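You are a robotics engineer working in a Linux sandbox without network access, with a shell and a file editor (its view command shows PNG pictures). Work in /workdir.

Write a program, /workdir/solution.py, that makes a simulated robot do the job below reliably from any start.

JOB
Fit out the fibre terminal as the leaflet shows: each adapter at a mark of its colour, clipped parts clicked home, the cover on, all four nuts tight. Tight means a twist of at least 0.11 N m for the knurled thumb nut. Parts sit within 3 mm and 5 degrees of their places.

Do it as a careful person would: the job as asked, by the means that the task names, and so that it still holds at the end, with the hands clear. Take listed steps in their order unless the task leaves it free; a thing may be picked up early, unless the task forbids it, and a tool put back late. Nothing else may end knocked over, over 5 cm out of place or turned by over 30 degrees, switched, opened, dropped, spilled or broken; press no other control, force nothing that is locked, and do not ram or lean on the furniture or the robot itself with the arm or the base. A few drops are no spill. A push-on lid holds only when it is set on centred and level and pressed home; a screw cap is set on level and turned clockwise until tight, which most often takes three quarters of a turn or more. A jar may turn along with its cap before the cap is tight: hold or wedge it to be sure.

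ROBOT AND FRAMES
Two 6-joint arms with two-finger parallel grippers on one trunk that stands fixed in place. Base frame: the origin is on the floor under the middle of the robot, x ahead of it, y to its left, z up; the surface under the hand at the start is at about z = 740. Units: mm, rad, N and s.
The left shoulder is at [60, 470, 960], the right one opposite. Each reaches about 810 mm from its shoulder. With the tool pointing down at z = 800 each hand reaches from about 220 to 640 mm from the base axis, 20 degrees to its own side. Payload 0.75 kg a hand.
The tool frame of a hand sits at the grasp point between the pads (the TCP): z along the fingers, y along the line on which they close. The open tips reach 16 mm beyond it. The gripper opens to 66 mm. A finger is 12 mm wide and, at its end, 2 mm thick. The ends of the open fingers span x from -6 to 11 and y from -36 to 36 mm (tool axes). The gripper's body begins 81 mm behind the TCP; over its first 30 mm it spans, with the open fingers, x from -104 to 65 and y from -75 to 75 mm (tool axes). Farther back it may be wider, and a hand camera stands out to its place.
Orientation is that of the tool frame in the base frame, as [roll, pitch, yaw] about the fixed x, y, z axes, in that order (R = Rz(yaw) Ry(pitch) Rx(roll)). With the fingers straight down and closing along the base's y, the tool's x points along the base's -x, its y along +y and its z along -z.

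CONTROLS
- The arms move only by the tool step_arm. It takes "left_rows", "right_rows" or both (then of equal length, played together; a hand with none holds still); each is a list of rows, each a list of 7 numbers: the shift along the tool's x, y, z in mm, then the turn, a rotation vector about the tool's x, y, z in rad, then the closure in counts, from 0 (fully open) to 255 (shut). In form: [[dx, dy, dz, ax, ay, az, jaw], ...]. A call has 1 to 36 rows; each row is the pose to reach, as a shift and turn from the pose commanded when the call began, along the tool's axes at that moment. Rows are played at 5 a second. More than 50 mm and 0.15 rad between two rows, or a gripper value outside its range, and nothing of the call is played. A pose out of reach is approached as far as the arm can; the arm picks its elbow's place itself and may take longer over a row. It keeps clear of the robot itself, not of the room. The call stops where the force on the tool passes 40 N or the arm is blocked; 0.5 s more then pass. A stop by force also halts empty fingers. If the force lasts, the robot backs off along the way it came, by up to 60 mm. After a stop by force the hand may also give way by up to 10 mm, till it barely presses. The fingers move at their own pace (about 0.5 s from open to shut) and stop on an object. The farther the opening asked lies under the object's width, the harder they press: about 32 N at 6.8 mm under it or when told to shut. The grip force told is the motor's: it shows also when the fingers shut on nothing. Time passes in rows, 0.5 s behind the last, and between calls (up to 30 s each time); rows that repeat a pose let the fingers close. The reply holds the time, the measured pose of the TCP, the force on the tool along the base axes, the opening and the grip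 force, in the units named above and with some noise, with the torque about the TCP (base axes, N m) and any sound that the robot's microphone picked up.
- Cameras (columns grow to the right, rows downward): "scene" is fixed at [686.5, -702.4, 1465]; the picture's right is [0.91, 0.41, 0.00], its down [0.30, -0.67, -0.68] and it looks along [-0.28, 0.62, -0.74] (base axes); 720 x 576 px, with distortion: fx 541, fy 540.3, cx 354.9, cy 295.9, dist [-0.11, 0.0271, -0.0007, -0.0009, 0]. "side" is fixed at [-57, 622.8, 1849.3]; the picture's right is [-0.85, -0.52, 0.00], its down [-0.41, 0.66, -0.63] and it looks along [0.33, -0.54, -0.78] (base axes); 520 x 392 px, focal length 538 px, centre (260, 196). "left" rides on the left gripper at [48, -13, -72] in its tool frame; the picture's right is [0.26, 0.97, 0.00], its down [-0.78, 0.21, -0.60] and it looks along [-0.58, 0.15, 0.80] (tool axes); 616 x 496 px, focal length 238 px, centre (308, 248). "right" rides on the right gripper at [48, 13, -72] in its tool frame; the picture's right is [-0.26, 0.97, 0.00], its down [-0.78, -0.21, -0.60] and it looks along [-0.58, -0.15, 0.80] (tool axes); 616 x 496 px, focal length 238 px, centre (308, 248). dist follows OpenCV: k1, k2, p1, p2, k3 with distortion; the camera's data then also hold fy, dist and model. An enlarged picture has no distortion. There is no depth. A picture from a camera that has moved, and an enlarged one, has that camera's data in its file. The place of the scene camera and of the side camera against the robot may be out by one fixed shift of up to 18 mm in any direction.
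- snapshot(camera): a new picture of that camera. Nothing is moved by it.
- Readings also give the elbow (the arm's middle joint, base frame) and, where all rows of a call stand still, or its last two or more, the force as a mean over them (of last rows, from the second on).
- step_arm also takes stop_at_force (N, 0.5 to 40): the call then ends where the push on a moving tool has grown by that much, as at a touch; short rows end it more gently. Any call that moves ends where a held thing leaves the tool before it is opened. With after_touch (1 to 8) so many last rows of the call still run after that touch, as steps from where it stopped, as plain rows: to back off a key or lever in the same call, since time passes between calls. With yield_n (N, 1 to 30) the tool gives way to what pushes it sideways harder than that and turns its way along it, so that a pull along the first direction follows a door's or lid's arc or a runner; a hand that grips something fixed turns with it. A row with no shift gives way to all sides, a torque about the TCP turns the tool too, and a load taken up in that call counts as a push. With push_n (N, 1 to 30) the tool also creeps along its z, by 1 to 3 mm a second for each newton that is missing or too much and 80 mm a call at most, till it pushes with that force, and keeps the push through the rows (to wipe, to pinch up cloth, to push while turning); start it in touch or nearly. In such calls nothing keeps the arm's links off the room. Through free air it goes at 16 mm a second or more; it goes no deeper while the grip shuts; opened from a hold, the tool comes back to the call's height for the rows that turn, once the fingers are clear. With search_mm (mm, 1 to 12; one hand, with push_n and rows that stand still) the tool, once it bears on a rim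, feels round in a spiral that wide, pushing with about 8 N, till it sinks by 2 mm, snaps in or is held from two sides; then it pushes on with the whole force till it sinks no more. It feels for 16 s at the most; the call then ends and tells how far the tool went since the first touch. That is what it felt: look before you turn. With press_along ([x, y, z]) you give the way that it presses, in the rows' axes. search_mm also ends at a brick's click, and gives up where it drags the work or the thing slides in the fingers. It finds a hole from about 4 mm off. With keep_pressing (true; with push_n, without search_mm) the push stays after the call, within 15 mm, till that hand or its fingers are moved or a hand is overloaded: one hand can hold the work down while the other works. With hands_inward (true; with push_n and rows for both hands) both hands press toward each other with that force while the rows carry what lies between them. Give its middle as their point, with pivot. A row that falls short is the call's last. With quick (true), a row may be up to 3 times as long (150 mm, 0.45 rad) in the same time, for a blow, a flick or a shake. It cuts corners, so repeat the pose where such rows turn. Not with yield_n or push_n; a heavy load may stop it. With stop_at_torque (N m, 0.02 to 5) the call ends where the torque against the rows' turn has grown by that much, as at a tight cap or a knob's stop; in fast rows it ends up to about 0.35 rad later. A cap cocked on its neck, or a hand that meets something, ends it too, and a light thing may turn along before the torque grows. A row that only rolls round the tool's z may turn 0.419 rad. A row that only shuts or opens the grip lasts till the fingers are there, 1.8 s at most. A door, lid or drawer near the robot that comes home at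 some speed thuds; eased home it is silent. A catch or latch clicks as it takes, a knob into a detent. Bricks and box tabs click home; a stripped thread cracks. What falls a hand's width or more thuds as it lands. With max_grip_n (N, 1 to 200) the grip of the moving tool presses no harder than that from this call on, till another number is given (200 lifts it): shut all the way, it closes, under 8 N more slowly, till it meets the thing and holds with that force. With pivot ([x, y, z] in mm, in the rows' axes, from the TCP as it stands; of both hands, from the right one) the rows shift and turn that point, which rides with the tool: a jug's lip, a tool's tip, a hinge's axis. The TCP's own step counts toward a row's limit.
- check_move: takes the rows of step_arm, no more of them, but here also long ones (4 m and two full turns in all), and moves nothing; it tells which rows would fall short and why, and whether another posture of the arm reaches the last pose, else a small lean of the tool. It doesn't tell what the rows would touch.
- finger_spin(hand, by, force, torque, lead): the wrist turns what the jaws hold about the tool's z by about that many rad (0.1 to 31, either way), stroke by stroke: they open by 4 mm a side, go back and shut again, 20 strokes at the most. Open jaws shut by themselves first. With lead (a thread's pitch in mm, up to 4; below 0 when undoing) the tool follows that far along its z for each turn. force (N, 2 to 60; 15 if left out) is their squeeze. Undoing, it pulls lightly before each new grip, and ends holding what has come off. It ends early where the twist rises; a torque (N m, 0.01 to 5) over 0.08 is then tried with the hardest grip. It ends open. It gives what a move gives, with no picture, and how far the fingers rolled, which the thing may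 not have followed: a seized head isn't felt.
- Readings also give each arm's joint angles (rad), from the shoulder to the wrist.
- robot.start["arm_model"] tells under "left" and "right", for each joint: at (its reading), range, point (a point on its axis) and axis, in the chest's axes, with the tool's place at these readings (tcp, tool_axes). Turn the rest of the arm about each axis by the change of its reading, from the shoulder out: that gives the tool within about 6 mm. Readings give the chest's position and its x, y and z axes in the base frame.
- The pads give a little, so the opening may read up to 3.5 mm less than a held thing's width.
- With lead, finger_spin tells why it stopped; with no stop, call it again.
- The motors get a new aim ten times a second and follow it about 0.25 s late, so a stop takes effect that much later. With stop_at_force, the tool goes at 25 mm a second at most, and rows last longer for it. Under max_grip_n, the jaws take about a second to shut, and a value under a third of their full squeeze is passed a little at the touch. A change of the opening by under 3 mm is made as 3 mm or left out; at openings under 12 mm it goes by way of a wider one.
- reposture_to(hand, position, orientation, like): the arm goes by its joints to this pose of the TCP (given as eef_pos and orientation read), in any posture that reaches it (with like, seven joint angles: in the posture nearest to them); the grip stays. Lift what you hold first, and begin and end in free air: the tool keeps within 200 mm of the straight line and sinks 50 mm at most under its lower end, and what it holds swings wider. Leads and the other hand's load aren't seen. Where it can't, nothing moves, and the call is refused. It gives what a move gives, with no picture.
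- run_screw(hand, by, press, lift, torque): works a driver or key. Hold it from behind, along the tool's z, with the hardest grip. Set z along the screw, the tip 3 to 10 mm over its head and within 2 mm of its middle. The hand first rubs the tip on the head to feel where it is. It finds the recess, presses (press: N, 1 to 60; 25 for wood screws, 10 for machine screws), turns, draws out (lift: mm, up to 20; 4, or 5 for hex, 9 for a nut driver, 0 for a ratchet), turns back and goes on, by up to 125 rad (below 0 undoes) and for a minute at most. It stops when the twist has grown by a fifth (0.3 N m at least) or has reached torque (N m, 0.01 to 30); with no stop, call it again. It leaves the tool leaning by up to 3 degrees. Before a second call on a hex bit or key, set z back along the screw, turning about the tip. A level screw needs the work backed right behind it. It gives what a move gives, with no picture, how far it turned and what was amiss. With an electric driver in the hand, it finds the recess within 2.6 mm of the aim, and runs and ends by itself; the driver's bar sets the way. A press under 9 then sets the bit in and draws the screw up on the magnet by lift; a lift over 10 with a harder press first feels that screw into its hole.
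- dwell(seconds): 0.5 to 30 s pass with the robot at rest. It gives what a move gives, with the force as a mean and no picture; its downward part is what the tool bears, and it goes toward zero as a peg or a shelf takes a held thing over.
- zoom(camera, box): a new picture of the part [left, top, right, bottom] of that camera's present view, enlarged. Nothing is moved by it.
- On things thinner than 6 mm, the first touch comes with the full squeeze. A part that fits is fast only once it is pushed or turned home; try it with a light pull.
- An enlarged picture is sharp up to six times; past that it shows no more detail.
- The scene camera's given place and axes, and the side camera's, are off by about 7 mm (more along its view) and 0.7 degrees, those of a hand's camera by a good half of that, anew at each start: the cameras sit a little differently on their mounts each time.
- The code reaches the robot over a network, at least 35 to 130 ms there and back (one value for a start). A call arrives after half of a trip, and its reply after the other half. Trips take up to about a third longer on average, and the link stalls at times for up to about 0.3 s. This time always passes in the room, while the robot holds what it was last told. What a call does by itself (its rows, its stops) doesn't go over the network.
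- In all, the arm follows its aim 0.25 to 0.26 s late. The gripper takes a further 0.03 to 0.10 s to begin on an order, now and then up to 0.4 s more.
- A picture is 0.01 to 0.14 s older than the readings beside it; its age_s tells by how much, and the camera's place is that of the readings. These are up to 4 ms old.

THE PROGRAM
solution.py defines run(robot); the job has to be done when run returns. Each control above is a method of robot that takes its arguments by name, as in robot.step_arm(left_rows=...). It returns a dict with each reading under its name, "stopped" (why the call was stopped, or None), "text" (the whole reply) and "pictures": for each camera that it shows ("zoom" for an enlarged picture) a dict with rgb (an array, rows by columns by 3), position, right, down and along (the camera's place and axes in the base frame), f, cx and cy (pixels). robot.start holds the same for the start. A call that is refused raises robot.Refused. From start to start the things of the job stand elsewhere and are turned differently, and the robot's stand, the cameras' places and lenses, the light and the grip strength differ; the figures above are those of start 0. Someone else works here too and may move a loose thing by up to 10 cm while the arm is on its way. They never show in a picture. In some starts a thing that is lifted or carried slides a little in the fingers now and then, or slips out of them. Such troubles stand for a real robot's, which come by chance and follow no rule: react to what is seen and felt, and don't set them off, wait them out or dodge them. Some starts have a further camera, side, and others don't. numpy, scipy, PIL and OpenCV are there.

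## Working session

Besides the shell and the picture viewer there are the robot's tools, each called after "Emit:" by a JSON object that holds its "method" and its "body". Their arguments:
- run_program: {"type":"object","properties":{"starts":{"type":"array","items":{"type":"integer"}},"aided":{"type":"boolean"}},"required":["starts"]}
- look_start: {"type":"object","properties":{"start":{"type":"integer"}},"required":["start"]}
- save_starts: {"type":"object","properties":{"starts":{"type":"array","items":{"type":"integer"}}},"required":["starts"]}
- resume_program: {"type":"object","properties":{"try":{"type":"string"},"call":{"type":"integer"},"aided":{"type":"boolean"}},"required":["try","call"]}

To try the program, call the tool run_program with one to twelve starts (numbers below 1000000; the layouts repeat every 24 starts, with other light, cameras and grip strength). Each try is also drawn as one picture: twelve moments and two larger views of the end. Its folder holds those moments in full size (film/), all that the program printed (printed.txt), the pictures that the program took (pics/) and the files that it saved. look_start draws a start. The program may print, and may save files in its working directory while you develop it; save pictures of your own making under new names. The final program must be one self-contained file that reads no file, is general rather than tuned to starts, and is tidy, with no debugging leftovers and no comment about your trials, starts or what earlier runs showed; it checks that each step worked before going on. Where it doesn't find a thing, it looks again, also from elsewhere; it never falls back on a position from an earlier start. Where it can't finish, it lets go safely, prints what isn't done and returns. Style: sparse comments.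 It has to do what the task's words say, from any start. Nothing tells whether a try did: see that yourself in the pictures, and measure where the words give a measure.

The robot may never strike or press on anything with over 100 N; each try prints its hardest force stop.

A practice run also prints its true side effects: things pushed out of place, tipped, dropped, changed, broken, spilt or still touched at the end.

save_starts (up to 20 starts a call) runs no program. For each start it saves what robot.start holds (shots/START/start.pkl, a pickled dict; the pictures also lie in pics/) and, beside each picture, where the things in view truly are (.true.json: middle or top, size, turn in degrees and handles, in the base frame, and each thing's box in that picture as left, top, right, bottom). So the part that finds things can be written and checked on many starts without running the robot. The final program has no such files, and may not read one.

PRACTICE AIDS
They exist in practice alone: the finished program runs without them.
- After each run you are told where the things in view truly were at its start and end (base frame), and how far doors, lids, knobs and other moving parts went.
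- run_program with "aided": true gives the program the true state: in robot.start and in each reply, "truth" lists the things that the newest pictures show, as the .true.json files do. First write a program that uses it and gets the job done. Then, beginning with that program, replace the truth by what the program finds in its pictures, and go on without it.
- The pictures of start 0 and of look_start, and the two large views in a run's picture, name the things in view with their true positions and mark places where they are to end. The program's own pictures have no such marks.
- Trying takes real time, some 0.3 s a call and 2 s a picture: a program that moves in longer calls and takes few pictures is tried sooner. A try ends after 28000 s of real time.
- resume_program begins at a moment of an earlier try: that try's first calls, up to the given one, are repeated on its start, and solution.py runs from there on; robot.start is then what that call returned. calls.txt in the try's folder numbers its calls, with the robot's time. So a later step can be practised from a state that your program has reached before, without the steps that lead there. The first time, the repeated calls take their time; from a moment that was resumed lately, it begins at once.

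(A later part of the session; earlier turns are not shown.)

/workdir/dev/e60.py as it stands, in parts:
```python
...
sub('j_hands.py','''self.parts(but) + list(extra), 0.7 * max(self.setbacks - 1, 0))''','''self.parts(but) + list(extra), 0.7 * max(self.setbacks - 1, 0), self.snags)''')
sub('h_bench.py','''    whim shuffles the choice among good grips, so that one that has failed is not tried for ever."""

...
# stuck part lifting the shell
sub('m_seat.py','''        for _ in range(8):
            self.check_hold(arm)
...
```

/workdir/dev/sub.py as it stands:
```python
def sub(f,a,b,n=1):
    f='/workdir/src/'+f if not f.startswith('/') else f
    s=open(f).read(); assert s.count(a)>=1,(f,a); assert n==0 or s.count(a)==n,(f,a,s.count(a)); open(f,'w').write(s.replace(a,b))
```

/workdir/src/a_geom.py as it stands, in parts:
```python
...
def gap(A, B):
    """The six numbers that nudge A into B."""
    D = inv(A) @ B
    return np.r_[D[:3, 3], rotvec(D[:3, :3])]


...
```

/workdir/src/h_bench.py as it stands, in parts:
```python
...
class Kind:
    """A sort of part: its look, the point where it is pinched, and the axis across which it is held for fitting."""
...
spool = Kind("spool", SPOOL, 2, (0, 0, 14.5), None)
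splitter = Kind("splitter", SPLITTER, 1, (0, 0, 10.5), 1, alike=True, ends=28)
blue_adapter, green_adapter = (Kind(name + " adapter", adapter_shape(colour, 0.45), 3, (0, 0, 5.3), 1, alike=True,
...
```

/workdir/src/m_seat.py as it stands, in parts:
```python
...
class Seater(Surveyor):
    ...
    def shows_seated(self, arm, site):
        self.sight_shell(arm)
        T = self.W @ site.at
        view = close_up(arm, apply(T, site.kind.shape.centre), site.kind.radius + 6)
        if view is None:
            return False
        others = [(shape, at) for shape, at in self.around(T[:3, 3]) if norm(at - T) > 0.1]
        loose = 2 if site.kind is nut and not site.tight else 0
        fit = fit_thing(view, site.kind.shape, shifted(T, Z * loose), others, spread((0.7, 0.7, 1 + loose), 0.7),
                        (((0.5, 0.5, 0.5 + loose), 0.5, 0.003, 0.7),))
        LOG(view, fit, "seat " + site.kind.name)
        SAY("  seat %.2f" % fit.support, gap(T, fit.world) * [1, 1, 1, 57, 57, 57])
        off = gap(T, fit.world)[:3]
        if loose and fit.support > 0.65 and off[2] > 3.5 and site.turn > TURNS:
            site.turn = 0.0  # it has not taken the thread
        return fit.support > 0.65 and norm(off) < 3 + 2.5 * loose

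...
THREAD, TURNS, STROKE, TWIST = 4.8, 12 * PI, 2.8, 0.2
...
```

```bash
cd /workdir; cat src/j_hands.py; cat src/i_plan.py
```

```text
# ---------------------------------------------------------------- moving about, picking up and setting down

def fit_thing(view, shape, T, others, info, stages, reaches=(1.5, 0.8, 0.5), axes=None, enough=0.85):
    """Fits a shape that is expected at T in the base frame; info and stages are along the base's axes or the given ones."""
    F = pose(apply(T, shape.centre), axes)
    own, start = inv(F) @ T, inv(view.camera) @ F

    def edges(C):
        back = inv(view.camera @ C)
        return Edges(view, [(shape, own)], C, [(s, back @ at) for s, at in others], inv(F) @ pose(Z * TABLE), F[2, :3])

    fit = Fit(start, -1)
    for first in range(len(stages)):
        if fit.support < enough:
            C = hunt(edges, start, np.zeros(3), stages[first:], 500)
            fit = max(fit, refine([edges(C)], C, start, info, reaches), key=lambda fit: fit.support)
    fit.world = view.camera @ fit.T @ own
    return fit


ON_TABLE = spread((6, 6, 0.7), (0.4, 0.4, 12))
NEARBY = (((2.5, 2.5, 0.3), (0.1, 0.1, 6), 0.002, 1.5), ((0.8, 0.8, 0.3), (0.1, 0.1, 2), 0.002, 0.6))
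ANYHOW = spread((6, 6, 5), 12), (((3, 3, 1.5), 11, 0.01, 1.6), (1, 3.5, 0.005, 0.7))


def shows_underside(view, T):
    """Whether a standing grommet shows the dark grooves that run beside its web underneath."""
    x, y = np.meshgrid(np.linspace(-4.5, 4.5, 19), np.arange(-50, 51) / 10)
    uv = view.pixels(apply(T, np.stack([x, y, 0 * x + GROMMET.size[2]], -1)))
    across = np.median(view.sample(uv).mean(2), 1, keepdims=True)
    dips = cv2.morphologyEx(across, cv2.MORPH_BLACKHAT, np.ones((23, 1)))[12:-12]
    return T[2, 2] > 0.9 and unit(view.eye - T[:3, 3])[2] > 0.85 and view.shows(uv).all() and dips.sum() > 6


class Bench:
    """What is known of the table, and the arms' ways across it."""

    def __init__(self, robot):
        self.robot = robot
        self.arms = [Arm(robot, "right"), Arm(robot, "left")]
        self.shell, self.loose, self.sites = Part(shell_kind, None), [], []
        self.ground = np.full(MAP_SIZE[::-1], TABLE, np.float32)
        self.ground[:PLATFORM_X] = PLATFORM_TOP
        self.usable = np.zeros(self.ground.shape, np.uint8)
        self.held, self.grasp, self.hand = None, None, self.arms[0]
        self.setbacks, self.mirages, self.snags = 0, [], []  # in this step; finds and grips that came to nothing

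    @property
    def W(self):
        return self.shell.T

    def seated(self):
        return [Part(site.kind, self.W @ site.at) for site in self.sites if site.filled]

    def parts(self, but=None):
        return [part for part in [self.shell] + self.seated() + self.loose if part is not but and part is not self.held]

    def relief(self, but=None, extra=()):
        return Relief(self.ground, self.usable, self.parts(but) + list(extra), 0.7 * max(self.setbacks - 1, 0), self.snags)

    def around(self, point, but=None, within=70):
        return [(part.kind.shape, part.T) for part in self.parts(but)
                if norm((part.middle - point)[:2]) < within + part.kind.radius]

    def park(self, arm):
        T = pose((300, 1.15 * arm.chain.shoulder[1], 990), DOWN)
        if norm(arm.tool[:3, 3] - T[:3, 3]) > 25:
            self.go(arm, T)

    def travel(self, arm, T, jaw=None):
        for other in self.arms:
            if other is not arm:
                self.park(other)
        self.hand = arm
        self.go(arm, T, jaw)

    def go(self, arm, T, jaw=None):
        """Up, across and down again, no higher than what lies between demands."""
        relief, start = self.relief(), arm.tool
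        load = None if self.held is None else apply(self.grasp, self.held.kind.hull)
        opening = max(arm.opening, jaw or 0)
        lowest = lambda tool: apply(tool, np.vstack([FINGERS, BODY] + ([] if load is None else [load])))[:, 2].min()

        def column(tool, level):
            rise = max(level - lowest(tool), 0)
            tools = np.array([shifted(tool, Z * h) for h in np.linspace(0, rise, int(rise / 22) + 2)])
            return list(arm.chain.ik(tools, min(arm.chain.ik(tool)[2], FOLD)))

        far = norm((T - start)[:2, 3]) > 50
        for level in TABLE + np.array([22, 36, 52, 65, 85, 110, 150, 200])[2 * far:]:
            up, down = column(start, level), column(T, level)[::-1]
            a, b = up[-1], down[0]
            count = int(np.abs((b - a) * [14, 12, 10, 8, 8, 8]).max()) + 2
            across_q = np.linspace(a, b, 6 * count)
            across = arm.chain.fk(across_q)
            if (min(relief.clearance(across, o, load).min() for o in (opening, arm.opening)) > 7
                    and arm.leeway(across_q).min() > 14):
                break
        s = np.linspace(0, 1, count + 1)[1:]
        across = [a + (b - a) * u for u in 0.5 * s + 0.25 * (1 - np.cos(PI * s))]
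        rising = norm(up[-1] - up[0]) > 1e-3
        free = arm.glide(up[1:], rest=False) if rising and jaw is not None else True
        path = (up[1:] + [a] if rising and jaw is None else []) + across
        if not (free and arm.glide(path + ([b] + down[1:] if norm(down[-1] - b) > 1e-3 else []), jaw)):
            self.check_hold(arm)
            raise Trouble("the arm was stopped on its way")

    def sight_part(self, arm, part):
        """Fits a loose part from where the hand is; returns its pose as that arm sees it, or None."""
        view = close_up(arm, part.middle, part.kind.radius + 9)
        if view is None:
            return None
        fit = fit_thing(view, part.kind.shape, part.T, self.around(part.middle, part),
                        *(ANYHOW if part.perched else (ON_TABLE, NEARBY)))
        LOG(view, fit, "sight " + part.kind.name)
        if fit.support < (0.7 if part.perched else 0.62) or fit.count < 30:
            return None
        return part.kind.upended(fit.world) if part.kind is grommet and shows_underside(view, fit.world) else fit.world

    def reach(self, arm, part, grip):
        """Has a last look at the part and brings the fingers down to it; returns its pose, or None if it lies differently."""
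        kind, planned = part.kind, part.T
        relief, back = self.relief(), nudge(grip.tools, (-7, 0, -45, 0, 0, 0))
        qs = arm.chain.ik(np.array([shifted(back, Z * h) for h in range(0, 110, 6)]), FOLD)
        clear = (relief.clearance(arm.chain.fk(qs), grip.opening + 8) > 5) & (arm.leeway(qs) > 14)
        self.snags.append(grip.tools)
        self.travel(arm, arm.chain.fk(qs[np.r_[clear[:-1], True].argmax()]), jaw=grip.opening)
        seen = self.sight_part(arm, part)
        if seen is None:
            self.mirages.append(part)
            raise Lost(part)
        if kind.round:
            seen = seen @ turned(Z, -gap(planned, seen)[5])
        part.T = seen if part.perched else levelled(kind, seen)
        change = gap(planned, part.T)
        if norm(change[:3]) > 4 or norm(change[3:]) > 0.14:
            SAY("  differently", change)
            self.snags.pop()
            return None
        T = shifted(part.T, apply(seen, kind.bulk.centre) - part.middle)
        tool = T @ inv(planned) @ grip.tools
        above = shifted(tool, Z * max(apply(part.T, kind.hull)[:, 2].max() + 8 - apply(tool, Z * TIP)[2], 8))
        if relief.clearance(arm.chain.fk(np.array(arm.line(above, 6))), grip.opening).min() < 2:
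            self.go(arm, above)
        aim = arm.settle_over(above, [Z * TIP], 1.1, 3)
        drop = (tool - above)[:3, 3]
        free = arm.glide([arm.chain.ik(shifted(aim, drop * s)) for s in (0.4, 0.75, 1)])
        for _ in range(2):
            SAY("  down", (arm.tool - tool)[:3, 3])
            if free and arm.tool[2, 3] > tool[2, 3] + 1:
                drop = drop + np.clip((tool - arm.tool)[:3, 3], -3, 3)
                free = arm.glide([arm.chain.ik(shifted(aim, drop))])
        if not free or arm.tool[2, 3] > tool[2, 3] + 3:
            arm.slide(shifted(above, Z * 15))
            raise Trouble("the fingers did not get round the " + kind.name)
        SAY("pick", kind.name, arm.name, "miss", gap(tool, arm.tool)[:3], "z", seen[2, 3] - part.T[2, 3], "change", change[:3])
        return T

    def pick(self, arm, part, grip):
        """Takes the part, unless it lies a little differently."""
        kind, T = part.kind, self.reach(arm, part, grip)
        if T is None:
            return False
        arm.stay(3, jaw=0)
        SAY("  opening", arm.opening, grip.width)
        if not (0.6 * kind.spans.min() < arm.opening if part.perched else -4.5 < arm.opening - grip.width < 3):
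            arm.stay(2, jaw=grip.opening)
            arm.slide(shifted(arm.tool, Z * 30))
            self.mirages.append(part)
            raise Lost(part)
        self.snags.pop()
        self.held, self.grasp = part, inv(arm.tool) @ T
        self.grasp[1, 3] -= apply(self.grasp, kind.pinch if part.T[2, 2] > 0.9 else kind.bulk.centre)[1]
        self.taken_at, arm.load = arm.tool, kind.weight
        return True

    def dropped(self, arm):
        return arm.opening < 0.5 * self.held.kind.spans.min() or "left the tool" in arm.stop

    def check_hold(self, arm):
        if self.held is not None and arm is self.hand and self.dropped(arm):
            raise Trouble("the " + self.held.kind.name + " slipped out of the fingers")

    def let_go(self, arm, rise=30):
        """Opens as wide as there is room, so that no finger catches on the way up."""
        openings = np.minimum(arm.opening + np.array([26, 20, 15, 11, 8]), OPEN)
        clear = self.relief().clearance(np.array([arm.tool] * 5), openings + 4)
        opening = openings[(clear >= min(clear[-1] - 0.3, 4)).argmax()]
        arm.load, self.held = 0.0, None
        arm.play([arm.command(arm.q)] * 4, jaw=opening)
        SAY("  let go", opening, arm.opening, clear)
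        if openings[-1] < arm.opening < opening - 2:
            arm.stay(3, jaw=arm.opening - 4)
        arm.slide(shifted(arm.tool, Z * rise), 10, rest=False)

    def set_down(self, arm, tool):
        self.travel(arm, shifted(tool, Z * 6))
        arm.slide(tool, 3)
        self.check_hold(arm)
        self.let_go(arm)


class Lost(Trouble):
    def __init__(self, part, why="is not where it should be"):
        super().__init__("the " + part.kind.name + " " + why)
        part.lost = True


# ---------------------------------------------------------------- planning grips and moves

def levelled(kind, T):
    """The resting pose on the table that is nearest to T."""
    R = T[:3, :3]
    k = np.abs(R[2]).argmax()
    aside = kind.round and abs(R[2, 2]) < 0.7
    now, up = (R[:, 2], unit(R[:, 2] * [1, 1, 0])) if aside else (R[:, k], Z * np.sign(R[2, k]))
    return kind.resting(rot(unit(np.cross(now, up)) * angle_between(now, up)) @ R, *apply(T, kind.bulk.centre)[:2])


def lies_flat(kind, T, height=2.5, tilt=7):
    rest = levelled(kind, T)
    return apply(T, kind.bulk.centre)[2] < apply(rest, kind.bulk.centre)[2] + height and norm(gap(T, rest)[3:]) < rad(tilt)


def strain(arm, tools):
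    """A cost of reaching tool poses: small in the middle of the arm's range, infinite beyond it."""
    q = arm.chain.ik(tools)
    over = lambda value, width: np.maximum(value / width, 0) ** 2
    cost = (over(1.0 - q[..., 2], 0.4) + over(q[..., 1] - 1.1, 0.12) + over(0.7 - q[..., 4], 0.3)
            + over(q[..., 4] - 1.85, 0.3) + over(np.abs(q[..., 3]) - 0.7, 0.8) + over(np.abs(q[..., 5]) - 1.9, 1.6))
    cost[~within_reach(q)] = np.inf
    near = np.isfinite(cost) & (tools[:, 0, 3] < 360)
    leeway = arm.leeway(q[near])
    cost[near] += np.where(leeway > 11.5, over(24 - leeway, 11), np.inf)
    for barred in arm.barred:
        away = (q - barred) ** 2 @ (1, 1, 1, 1, 1, 0.3)
        cost += np.where(away > 0.005, 3 * np.exp(-away / 0.1), np.inf)
    return cost


def combos(*values):
    return [v.ravel() for v in np.meshgrid(*map(np.asarray, values), indexing="ij")]


def cross_ways(kind, T):
    """The level directions across which a part can be gripped: heading, width, and its length the other way."""
    R = T[:3, :3]
    if kind.round and abs(R[2, 2]) > 0.7:
        return [(a, kind.spans[0], 0) for a in np.arange(12) * PI / 12]
    if kind.round:
        return [(heading(R[:, 2]) + PI / 2, kind.spans[0], 0), (heading(R[:, 2]), kind.spans[2], 0)]
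    level = np.argsort(np.abs(R[2]))[:2]
    return [(heading(R[:, i]), kind.spans[i], min(kind.spans[j], 70)) for i, j in (level, level[::-1]) if kind.spans[i] < 58]


class Grips:
    """Tool poses that grip a part, with the jaws' openings, the widths gripped and their costs."""

    def __init__(self, tools, opening, width, tilt, cost):
        self.tools, self.opening, self.width, self.tilt, self.cost = tools, opening, width, tilt, cost

    def __len__(self):
        return len(self.cost)

    def __getitem__(self, i):
        return Grips(self.tools[i], self.opening[i], self.width[i], self.tilt[i], self.cost[i])

    def feasible(self, arm, relief):
        """Those that the arm can take without touching anything, best first."""
        failures = sum((norm(self.tools[:, :3, 3] - T[:3, 3], axis=1) < 9)
                       & (norm(self.tools[:, :3, :3] - T[:3, :3], axis=(1, 2)) < 0.3) for T in relief.snags)
        cost = self.cost + strain(arm, self.tools) + relief.whim * CHANCE.random(len(self))
        cost += np.where(failures < 2, 1.5 * failures, np.inf)
        grips = Grips(self.tools, self.opening, self.width, self.tilt, cost)[np.isfinite(cost)]
        if len(grips):
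            clear = relief.clearance(grips.tools, grips.opening)
            roomy = relief.clearance(grips.tools, grips.opening + 5)
            grips.cost = np.where(clear > 0.3, grips.cost + 0.5 * (roomy < 0.3), np.inf)
        order = np.argsort(grips.cost)
        return grips[order[np.isfinite(grips.cost[order])]]


def grips_on(kind, T, ways, tilts=(0,), rolls=(0,), skews=(0,), shifts=(0,), lifts=(0,), pad=PAD_X):
    """Grips across the given ways: tilted about the closing line, rolled, askew, shifted along the part or higher up."""
    way, side, tilt, roll, skew, shift, lift, gap_each = combos(range(len(ways)), (0, PI), rad(tilts), rad(rolls),
                                                                rad(skews), shifts, lifts, (8, 4.5, 2.5))
    floor, slant = 1.2, np.sqrt(max(1 - np.max(T[2, :3] ** 2), 0)) * kind.spans.min()
    angle, width, length = np.array(ways)[way].T
    R = about(2, angle + side + skew - PI / 2) @ DOWN @ about(1, tilt) @ about(0, roll)
    pinch = apply(T, kind.pinch if T[2, 2] > 0.9 else kind.bulk.centre)
    along = np.c_[-np.sin(angle), np.cos(angle), 0 * angle] * (shift * np.maximum(length - 24, 0) / 2)[:, None]
    tools = poses(pinch + along + lift[:, None] * Z - R @ np.array([pad, 0, TIP - 3.5]), R)
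    opening = np.minimum(width / np.cos(skew) + 12 * np.abs(np.tan(skew)) + slant + 2 * gap_each, OPEN)
    lowest = (tools[:, 2, 3] + R[:, 2, 2] * TIP + np.minimum(R[:, 2, 0] * -1.6, R[:, 2, 0] * 8.3)
              - np.abs(R[:, 2, 1]) * (opening / 2 + 1.4))
    tools[:, 2, 3] += np.maximum(TABLE + floor - lowest, 0)
    top = apply(T, kind.hull)[:, 2].max()
    higher_tip = np.maximum(lowest, TABLE + floor) + np.abs(R[:, 2, 1]) * (opening + width) / 2
    cost = ((tilt / 0.55) ** 2 + (roll / 0.2) ** 2 + (skew / 0.25) ** 2 + np.abs(shift) + 2.5 / gap_each
            + 0.01 * width + lift / 2.5)
    keep = (higher_tip < top - 2) & ((length > 24) | (shift == 0))
    return Grips(tools, opening, width, tilt, cost)[keep]


def fitting_grips(kind, T):
    """The upright grips with which a part goes into the shell."""
    ways = cross_ways(kind, T) if kind.round else [(heading(T[:3, kind.across]), kind.spans[kind.across], 0)]
    return grips_on(kind, T, ways, pad=1.0 if kind is nut else PAD_X)


def carrying_grips(kind, T):
    if kind is cover and not lies_flat(kind, T):
        return grips_on(kind, T, cross_ways(kind, T), (0, 12, -12, 24, -24), rolls=(0, 8, -8, 16, -16, 24, -24), lifts=(0, 2.5, 5))
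    if kind in (shell_kind, cover):
        return grips_on(kind, T, cross_ways(kind, T), tilts=(0, 8, -8, 16, -16, 24, -24))
    crooked = {} if kind.round else dict(rolls=(0, 12, -12), skews=(0, 18, -18), shifts=(0, 1, -1))
    if not lies_flat(kind, T):
        return grips_on(kind, T, cross_ways(kind, T), (0, 14, -14, 28, -28, -40), lifts=(0, 2.5, 5), **crooked)
    return grips_on(kind, T, cross_ways(kind, T), (0, 12, -12, 24, -24, 33, -33, 40, -40, -45, -49), **crooked)


def site_tools(site, W):
    """The tool poses in which a part can be held when it sits at its site."""
    kind, T = site.kind, W @ site.at
    ways = [(heading(T[:3, 1]), kind.spans[1], 0)]
    if kind is nut:
        ways = [(heading(T[:3, 1]) + a, kind.spans[1], 0) for a in np.arange(4) * PI / 4]
    return grips_on(kind, T, ways).tools[::3]


def fitters(arms, site, W, limits=(1.3, 3.0)):
    """The arms that reach a site with ease, or else those that just do."""
    efforts = [strain(arm, site_tools(site, W)).min() for arm in arms]
    limit = next((limit for limit in limits if min(efforts) < limit), 0)
    return [arm for arm, effort in zip(arms, efforts) if effort < limit]


class Move:
    """Picking a part up and setting it down elsewhere, where it comes to rest at T."""

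    def __init__(self, arm, grip, release, T, cost):
        self.arm, self.grip, self.release, self.T, self.cost = arm, grip, release, T, cost


SPOTS = np.stack(combos(np.arange(200, 640, 12.0), np.arange(-520, 420, 12.0)), -1)
RESIDUE = rad(14)


def set_downs(arm, kind, grips, T, after, relief, wish, limit):
    """Moves with one of the grips that leave the part turned by after (one rotation for each grip), or that about z."""
    spots = SPOTS[(look_up(relief.room, SPOTS) > kind.bulk.size.min() / 2 + 6) & np.isfinite(wish(SPOTS))]
    rng, found = np.random.default_rng(len(spots) + int(10 * relief.whim)), []
    for k in range(len(grips) if len(spots) else 0):
        grip, (tipped, settled) = grips[k], after(grips[k])
        spot, yaw = spots[rng.integers(len(spots), size=1500)], rng.uniform(-PI, PI, 1500)
        turn = poses(np.c_[spot, 0 * yaw], about(2, yaw))
        rest = kind.resting(settled @ T[:3, :3], 0, 0)
        tools = turn @ kind.resting(tipped @ T[:3, :3], 0, 0) @ inv(T) @ grip.tools
        tools[:, 2, 3] += 0.5
        cost = grip.cost + strain(arm, tools) + wish(spot) + 0.1 * np.abs(yaw) + norm(spot - T[:2, 3], axis=1) / 600
        cost += relief.whim * rng.random(1500)
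        best = np.argsort(cost)[:min(np.isfinite(cost).sum(), 400)]
        if len(best):
            foot = apply(rest, kind.hull) @ np.swapaxes(turn[best, :3, :3], 1, 2) + turn[best, None, :3, 3]
            room = look_up(relief.room, foot).min(1)
            free = (room > 6) & (relief.clearance(tools[best], grip.width + 12) > 0.3)
            total = np.where(free, cost[best] + 2 * np.maximum(1 - room / 24, 0), np.inf)
            found += [Move(arm, grip, tools[best[i]], turn[best[i]] @ rest, total[i])
                      for i in np.argsort(total)[:limit] if free[i]]
    return found


def varied(grips, count):
    """The best grips that differ in their leaning."""
    chosen = []
    for k, tool in enumerate(grips.tools):
        if len(chosen) < count and all(np.abs(tool[:3, :3] - grips.tools[j, :3, :3]).max() > 0.19 for j in chosen):
            chosen.append(k)
    return grips[np.array(chosen, int)]


def carries(arm, kind, T, around, without, wish, limit=2):
    grips = varied(carrying_grips(kind, T).feasible(arm, around), 12)
    return set_downs(arm, kind, grips, T, lambda grip: (np.eye(3), np.eye(3)), without, wish, limit)


def tippings(arm, kind, T, around, without, wish, limit=2):
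    """Moves that tip a part over by a quarter turn towards standing; it drops the last bit by itself."""
    top = T[:3, 2]
    ways = [way for way in cross_ways(kind, T) if abs(np.cos(way[0]) * top[0] + np.sin(way[0]) * top[1]) < 0.3 and way[2] < 30]
    if abs(top[2]) > 0.7 and not kind.round:
        ways = ways[:1] if len(ways) < 2 else [max(ways, key=lambda way: abs(np.cos(way[0] - heading(T[:3, 0]))))]
    if not ways:
        return []
    grips = grips_on(kind, T, ways, tilts=(-38, -43, -47, 30, 35), skews=(0,))
    if abs(top[2]) < 0.7:
        grips = grips[grips.tools[:, :3, 2] @ top < 0]

    def after(grip):
        axis = -np.sign(grip.tilt) * grip.tools[:3, 1]
        return rot(axis * (PI / 2 - RESIDUE)), rot(axis * PI / 2)

    return set_downs(arm, kind, varied(grips.feasible(arm, around), 4), T, after, without, wish, limit)


def near_shoulders(arms, avoid=None):
    """A wish for spots that are well within the reach of one of these arms."""
    def wish(spots):
        r = np.min([norm(spots - arm.chain.shoulder[:2], axis=1) for arm in arms], 0)
        cost = (np.maximum(r - 480, 0) / 90) ** 2 + (np.maximum(285 - spots[:, 0], 0) / 40) ** 2
        return cost if avoid is None else np.where(avoid(spots), np.inf, cost)
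    return wish


def dragging(arm, part, own, without, usable):
    """The best move that draws a part into more room under the shut fingertips, if there is one."""
    yaw, tilt, dx, dy = combos(np.arange(12) * PI / 6, rad((0, 15, -15, 30, -30)), (-3, 0, 3), (-3, 0, 3))
    R = about(2, yaw) @ DOWN @ about(1, tilt)
    tools = poses(part.middle + np.c_[dx, dy, 0 * dx] - R @ np.array([PAD_X, 0, TIP]), R)
    tools[:, 2, 3] -= own.clearance(tools, 0)
    touches = Grips(tools, 0 * yaw, 0 * yaw, tilt, (tilt / 0.4) ** 2 + np.hypot(dx, dy) / 6).feasible(arm, without)[:60]
    hull, best = apply(part.T, part.kind.hull), None
    crowded = cv2.GaussianBlur(((without.fine > hull[:, 2].min() + 3) | (usable == 0)).astype(np.float32), (0, 0), 7)
    for way in 28 * about(2, np.arange(16 if len(touches) else 0) * PI / 8)[:, 0]:
        steps = np.linspace(0.25, 1, 4)[:, None] * way
        passed = [poses(touches.tools[:, :3, 3] + step, touches.tools[:, :3, :3]) for step in steps]
        cost = (touches.cost + strain(arm, passed[-1]) + 20 * look_up(crowded, hull + steps[:, None]).mean()
                + near_shoulders([arm])((part.middle + way)[None, :2]) + without.whim * CHANCE.random() / 4)
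        cost[np.min([without.clearance(at, 0) for at in passed], 0) < 0.3] = np.inf
        k = cost.argmin()
        if cost[k] < (best.cost if best else np.inf):
            best = Move(arm, touches[k], passed[-1][k], shifted(part.T, way), cost[k])
    return best


class Planner:
    """Finds the few moves that bring a part upright to where a fitting arm can take it."""

    def __init__(self, arms, relief_with, kind):
        self.arms, self.relief_with, self.kind = arms, relief_with, kind
        self.without = relief_with(None)

    def take(self, T, takers):
        """The best arm and grip for fitting the part that lies at T, if any."""
        if T[2, 2] < 0.9:
            return None
        around = self.relief_with(T)
        options = [(arm, fitting_grips(self.kind, T).feasible(arm, around)) for arm in takers]
        options = [(arm, grips[0]) for arm, grips in options if len(grips)]
        return min(options, key=lambda option: option[1].cost, default=None)

    def moves(self, T, takers, tip):
        around, wish = self.relief_with(T), near_shoulders(takers)
        found = [move for arm in self.arms
                 for move in (tippings if tip else carries)(arm, self.kind, T, around, self.without, wish)]
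        return sorted(found, key=lambda move: move.cost)

    def route(self, T, takers, depth):
        """A list of that many moves after which the part can be taken, or None."""
        if depth == 0:
            return [] if self.take(T, takers) else None
        quarters = 0 if T[2, 2] > 0.9 else 1 if abs(T[2, 2]) < 0.7 else 2
        options = self.moves(T, takers if depth == 1 else self.arms, True)[:6] if 0 < quarters <= depth else []
        if quarters < depth:
            options += self.moves(T, takers, False)[:(12, 8, 4, 3)[depth - 1]]
        for move in options:
            rest = self.route(move.T, takers, depth - 1)
            if rest is not None:
                return [move] + rest
        return None


def shell_distance(points, spots, yaws):
    """How far points lie outside the shell, for each of its poses."""
    d = points[None, :, :2] - spots[:, None]
    cos, sin = np.cos(yaws)[:, None], np.sin(yaws)[:, None]
    x, y = np.abs(d[..., 0] * cos + d[..., 1] * sin), np.abs(d[..., 1] * cos - d[..., 0] * sin)
    return np.minimum(np.hypot(np.maximum(x - 100, 0), np.maximum(y - 69, 0)), np.hypot(np.maximum(x - 113, 0), y) - 8)


def swept_distance(points, W, spots, yaws):
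    """The same along the shell's straight way from W to each pose."""
    yaw = heading(W[:, 0])
    return np.min([shell_distance(points, W[:2, 3] + s * (spots - W[:2, 3]), yaw + s * (yaws - yaw))
                   for s in (0.25, 0.5, 0.75, 1)], 0)


def shell_places(arms, W, sites, parts, usable):
    """Poses to drag the shell to so that every site is in reach, with the parts in the way, easiest first."""
    dx, dy, turn = combos(np.arange(-200, 101, 10.0), np.arange(-200, 201, 10.0), rad(np.arange(-90, 91, 7.5)))
    spots, yaws = W[:2, 3] + np.c_[dx, dy], heading(W[:, 0]) + turn
    place = lambda P: P @ np.swapaxes(about(2, yaws), 1, 2)[..., :2] + spots[:, None]
    at = place(np.array([site.at[:3, 3] for site in sites]))
    reach = np.min([norm(at - arm.chain.shoulder[:2], axis=2) for arm in arms], 0)
    cost = ((np.maximum(reach.max(1) - 550, 0) / 22) ** 2 + (np.maximum(300 - at[..., 0].min(1), 0) / 40) ** 2
            + np.hypot(dx, dy) / 250 + 0.5 * np.abs(turn) + 0.7 * ((dx != 0) | (dy != 0) | (turn != 0)))
    rim = np.array([(x, y, 0) for x in (-95, 0, 95) for y in (-63, 63)] + [(x, 0, 0) for x in COVER_STUDS])
    good = (reach.max(1) < 582) & (at[..., 0].min(1) > 250) & look_up(usable, place(rim)).all(1)
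    for part in parts:
        if part.kind is cover:
            shoulder = min((arm.chain.shoulder for arm in arms), key=lambda p: norm(p - part.middle))
            good &= norm(spots - shoulder[:2], axis=1) < 578
    spots, yaws, cost = spots[good], yaws[good], cost[good]
    moved = (norm(spots - W[:2, 3], axis=1) > 1) | (np.abs(yaws - heading(W[:, 0])) > 0.01)
    blocked = []
    for part in parts:
        foot = np.unique(np.round(apply(part.T, part.kind.hull)[:, :2] / 4) * 4, axis=0)
        blocked.append(moved & (swept_distance(foot, W, spots, yaws).min(1) < 10))
        cost = cost + blocked[-1] * {cover: 8, deck: 1.6}.get(part.kind, 1)
    return [(flat(*spots[k], TABLE, yaws[k]), [part for part, b in zip(parts, blocked) if b[k]])
            for k in np.argsort(cost)[:200]]
```

```bash
cd /workdir/dev; cp -r ../src ../bak/src_ctx15a; python3 - <<'E'
from sub import sub
sub('h_bench.py','Kind("splitter", SPLITTER, 1, (0, 0, 10.5), 1','Kind("splitter", SPLITTER, 1, (0, 0, 12), 1')
sub('m_seat.py','''        off = gap(T, fit.world)[:3]
        if loose and fit.support > 0.65 and off[2] > 3.5 and site.turn > TURNS:''','''        off = gap(T, fit.world)[:3] - Z * 1.4 * (site.kind is nut)  # a black nut looks taller than it is
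        if loose and fit.support > 0.65 and off[2] > 2.5 and site.turn > TURNS:''')
E
cat sub.py; cat ../solution.py; cat ../src/a_geom.py ../src/f_arm.py
```

```text
def sub(f,a,b,n=1):
    f='/workdir/src/'+f if not f.startswith('/') else f
    s=open(f).read(); assert s.count(a)>=1,(f,a); assert n==0 or s.count(a)==n,(f,a,s.count(a)); open(f,'w').write(s.replace(a,b))
import sys; sys.path.insert(0,'/workdir/dev')
from x8 import full as run
"""Fits out the fibre terminal in the leaflet's order, guided by edge models of its parts in the hand cameras."""
from itertools import product

import cv2
import numpy as np
from scipy.spatial.transform import Rotation

cv2.setNumThreads(1)

PI = np.pi
X, Y, Z = np.eye(3)
norm = np.linalg.norm
inv = np.linalg.inv
rad = np.radians
CHANCE = np.random.default_rng(0)


def rot(v):
    return cv2.Rodrigues(np.asarray(v, float))[0]


def rotvec(R):
    return Rotation.from_matrix(R).as_rotvec()


def pose(p=(0, 0, 0), R=None):
    T = np.eye(4)
    T[:3, 3] = p
    if R is not None:
        T[:3, :3] = R
    return T


def poses(p, R):
    T = np.zeros(np.broadcast_shapes(p.shape[:-1], R.shape[:-2]) + (4, 4))
    T[..., :3, :3], T[..., :3, 3], T[..., 3, 3] = R, p, 1
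    return T


def flat(x, y, z=0.0, yaw=0.0):
    return pose((x, y, z), rot(Z * yaw))


def turned(axis, angle):
    return pose(R=rot(np.asarray(axis) * angle))


def apply(T, P):
    return np.asarray(P, float) @ T[:3, :3].T + T[:3, 3]


def nudge(T, d):
    """T shifted and turned by the six numbers d, along its own axes."""
    return T @ pose(d[:3], rot(d[3:]))


def gap(A, B):
    """The six numbers that nudge A into B."""
    D = inv(A) @ B
    return np.r_[D[:3, 3], rotvec(D[:3, :3])]


def shifted(T, d):
    return pose(T[:3, 3] + d, T[:3, :3])


def wrap(a, period=2 * PI):
    return (a + period / 2) % period - period / 2


def heading(v):
    return np.arctan2(v[1], v[0])


def unit(v):
    v = np.asarray(v, float)
    return v / np.maximum(norm(v, axis=-1, keepdims=True), 1e-9)


def angle_between(a, b):
    return float(np.arccos(np.clip(unit(a) @ unit(b), -1, 1)))


# ---------------------------------------------------------------- arms

STIFFNESS = np.array([43, 265, 227, 10, 37, 10.4]) * 1e3  # N mm / rad
TIP, OPEN, PAD_X = 16.3, 66.0, 3.3
FOLD = 0.62  # with a straighter elbow, the joints' friction reads as a collision
TABLE = 740.0


def finger(opening, side, levels, margin=0.0):
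    """Corners of a finger's tapering cross-section at some heights along the tool's z."""
    rows = []
    for z in levels:
        back = TIP - z
        xs = (-1.6 - 0.362 * back - margin, 8.3 + 0.2 * back + margin)
        ys = (0.1 + 0.102 * back - margin, 1.4 + 0.435 * back + margin)
        rows += [(x, side * (opening / 2 + y), z + margin) for x in xs for y in ys]
    return np.array(rows)


def hand_hull():
    """Points on the shut fingers, and on the rest of the hand: rail, camera and the bulge opposite it."""
    fingers = []
    for z, side in product((TIP, 14, 11, 7) + tuple(range(2, -55, -5)), (-1, 1)):
        ring = finger(0, side, (z,))[[0, 1, 3, 2]]
        for p, q in zip(ring, np.roll(ring, -1, 0)):
            fingers += list(np.linspace(p, q, int(norm(q - p) / 5.5) + 1, endpoint=False))
    body = [(x, y, -81) for x in (-28, -14, 0, 14, 28) for y in range(-75, 76, 15)]
    lens = ((38, -60), (49, -60), (60, -60), (64, -72), (68, -85), (68, -100))
    bulge = ((-42, -81), (-57, -81), (-72, -81), (-88, -81), (-104, -81), (-104, -100), (-104, -125))
    body += [(x, y, z) for x, z in lens for y in range(-26, 27, 13)]
    body += [(x, y, z) for x, z in bulge for y in range(-32, 33, 16)]
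    body += [(x, y, z) for x in (-35, 0, 35) for y in (-35, 0, 35) for z in (-115, -150, -200)]
    return np.array(fingers), np.array(body, float)


FINGERS, BODY = hand_hull()
OPEN_HAND = np.vstack([(FINGERS + np.sign(FINGERS[:, 1:2]) * Y * OPEN / 2)[::2], BODY])
PLATFORM_EDGE = np.array([165, 833])  # x and z of the front edge of the robot's platform


class Trouble(Exception):
    """A step did not work out; the caller looks again and tries anew."""


class Arm:
    """One soft arm. Poses are true ones: its motors' angles plus the offsets found by calibration."""

    def __init__(self, robot, name):
        self.robot, self.name = robot, name
        self.chain = Chain(robot.start["arm_model"][name], robot.start["chest position"][2])
        self.offset, self.trim = np.zeros(6), np.zeros(6)
        self.jaw, self.load, self.snaps = 0, 0.0, 0
        self.sightings, self.barred, self.drags = [], [], [0.13]
        self.take(robot.start)
        picture = robot.start["pictures"][name]
        self.focal, self.frame = picture["f"], np.array(picture["rgb"].shape[1::-1])
        self.told_mount = inv(self.chain.fk(self.motors)) @ camera_pose(picture)
        self.mount = self.told_mount
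        self.aim, self.aim_known = self.motors + self.droop(), False

    def take(self, reply):
        get = lambda key: np.array(reply[self.name + "_" + key])
        tick = rad(0.1)
        q = np.round(get("joint angles")[JOINTS] * self.chain.sign / tick) * tick
        T, weight = self.chain.fk(q), np.repeat([1 / 0.08, 1 / 0.0009], 3)
        R = Rotation.from_euler("xyz", get("orientation")).as_matrix()
        miss = np.r_[get("eef_pos") - T[:3, 3], rotvec(R @ T[:3, :3].T)] * weight
        J = self.chain.jacobian(q) * weight[:, None]
        self.motors = q + np.linalg.solve(J.T @ J + np.eye(6) / 0.0005 ** 2, J.T @ miss)
        self.force, self.torque = get("contact_force"), get("torque")
        self.opening, self.text = float(get("opening")), reply["text"]
        self.stop = str(reply.get("stopped") or "")
        self.snaps += "snap" in self.text

    @property
    def q(self):
        return self.motors + self.offset

    @property
    def tool(self):
        return self.chain.fk(self.q)

    @property
    def twist(self):
        """The torque with which the wrist turns the tool clockwise."""
        return -self.torque @ self.chain.fk(self.motors)[:3, 2]

    def leeway(self, q):
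        """How far the robot believes the hand to be from its platform, for a stack of joint angles."""
        T = self.chain.fk(q - self.offset)[:, :3:2]
        P = OPEN_HAND @ np.swapaxes(T[..., :3], 1, 2) + T[:, None, :, 3]
        return norm(np.maximum(P - PLATFORM_EDGE, 0), axis=2).min(1)

    def droop(self, q=None):
        """How far the commands have to lead the joints to bear the arm's weight."""
        T, points, axes = self.chain.frames(self.q if q is None else q)
        weights = ((2, (points[1] + points[2]) / 2, 17.0), (3, (points[2] + points[3]) / 2, 3.0),
                   (6, apply(T, (-5, 0, -130)), 5.2), (6, T[:3, 3], self.load))
        torque = np.zeros(6)
        for joints, at, newtons in weights:
            torque[:joints] += (axes * np.cross(at - points, Z * newtons)).sum(1)[:joints]
        return torque / STIFFNESS

    def friction(self, q=None):
        return np.array([5.3, 3 + 520 * abs(self.droop(q)[1]), 6, 2.5, 2.5, 5]) * 1e-3

    def command(self, q, way=0.0):
        """What to tell the motors so that the joints, moving that way, stop at q."""
        return q - self.offset + self.droop(q) + self.trim + self.friction(q) * way

    def play(self, aims, jaw=None, **options):
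        """Sends the motors through these joint angles; returns whether all rows were played."""
        if jaw is not None:
            self.jaw = int(np.clip(round(255 * (1 - jaw / OPEN)), 0, 255))
        if not self.aim_known:
            self.anchor()
        steps = [self.aim]
        for aim in np.clip(aims, *self.chain.limits):
            last, count = steps[-1], 0
            while True:
                count += 1
                between = [last + (aim - last) * k / count for k in range(count + 1)]
                poses = [self.chain.fk(q) for q in between]
                gaps = np.array([gap(a, b) for a, b in zip(poses, poses[1:])])
                rolling = not (aim - last)[:5].any()
                if norm(gaps[:, :3], axis=1).max() < 48 and norm(gaps[:, 3:], axis=1).max() < (0.4 if rolling else 0.145):
                    break
            steps += between[1:]
        steps = steps[1:]
        while steps:
            origin, count = self.chain.fk(self.aim), 0
            while count < min(len(steps), 36) and np.abs(steps[count] - self.aim)[[0, 3, 4, 5]].sum() < 2.9:
                count += 1
            rows = [gap(origin, self.chain.fk(q)).tolist() + [self.jaw] for q in steps[:count]]
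            reply = self.robot.step_arm(**{self.name + "_rows": rows}, **options)
            self.take(reply)
            barred = "short" in self.text or "would meet" in self.text
            if barred or reply["stopped"]:
                self.barred += [self.q] * barred
                self.aim, self.aim_known = self.command(self.q), False
                return False
            self.aim, steps = steps[count - 1], steps[count:]
        return True

    def anchor(self):
        """Makes the commanded pose a known one again, in free air."""
        aim = np.clip(self.command(self.q), *self.chain.limits)
        T = self.chain.fk(aim)
        self.take(self.robot.reposture_to(
            hand=self.name, position=T[:3, 3].tolist(),
            orientation=Rotation.from_matrix(T[:3, :3]).as_euler("xyz").tolist(),
            like=np.insert(aim * self.chain.sign, 2, 0).tolist()))
        self.aim, self.aim_known = aim, True

    def glide(self, path, jaw=None, rest=True, **options):
        """Follows joint angles, with each joint's friction taken up ahead of the motion and let go at its end."""
        path = [self.q] + list(path)
        ways = [np.clip((b - a) / 0.002, -1, 1) for a, b in zip(path, path[1:])]
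        aims = [self.command(path[0], 0.7 * ways[0])] + [self.command(q, way) for q, way in zip(path[1:], ways)]
        return self.play(aims + ([aims[-1], self.command(path[-1])] if rest else []), jaw, **options)

    def stay(self, rows=1, jaw=None):
        return self.play([self.aim] * rows, jaw)

    def lead(self, force, q=None):
        """The lead of the commands with which the fingertips push with that force."""
        q = self.q if q is None else q
        return self.chain.jacobian(q, apply(self.chain.fk(q), Z * TIP))[:3].T @ force / STIFFNESS

    def line(self, T, step=30.0):
        start = self.tool
        d = gap(start, T)
        count = int(max(norm(d[:3]) / step, norm(d[3:]) / 0.13)) + 1
        return [self.chain.ik(nudge(start, d * k / count)) for k in range(1, count + 1)]

    def slide(self, T, step=30.0, jaw=None, **options):
        return self.glide(self.line(T, step), jaw, **options)

    def settle_over(self, T, points, tolerance, tries):
        """Comes down on T until these points of the tool land over their places; returns the aim that does it."""
        aim = T
        for attempt in range(tries):
            if not self.glide([self.chain.ik(shifted(aim, Z * h)) for h in (7, 7, 3.5, 0)]):
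                raise Trouble("the arm was stopped on its way down")
            miss = apply(self.tool, points) - apply(T, points)
            SAY("   dry", gap(T, self.tool) * [1, 1, 1, 57, 57, 57])
            if norm(miss[:, :2], axis=1).max() < tolerance:
                break
            aim = nudge(aim, (0.9 if attempt == 0 else 0.6) * gap(self.tool, T) * [1, 1, 1, 0, 0, 1])
        return aim


def camera_pose(picture):
    u, _, v = np.linalg.svd(np.c_[picture["right"], picture["down"], picture["along"]])
    return pose(picture["position"], u @ v)


def within_reach(q):
    """Whether joint angles (one set or a stack) keep clear of the limits and of the arm's singular postures."""
    return ((np.abs(q[..., 0]) < 2.0) & (q[..., 1] > -1.3) & (q[..., 1] < 1.19) & (q[..., 2] > FOLD) & (q[..., 2] < 2.75)
            & (np.abs(q[..., 3]) < 1.5) & (q[..., 4] > 0.35) & (q[..., 4] < 2.08) & (np.abs(q[..., 5]) < 2.92))
```

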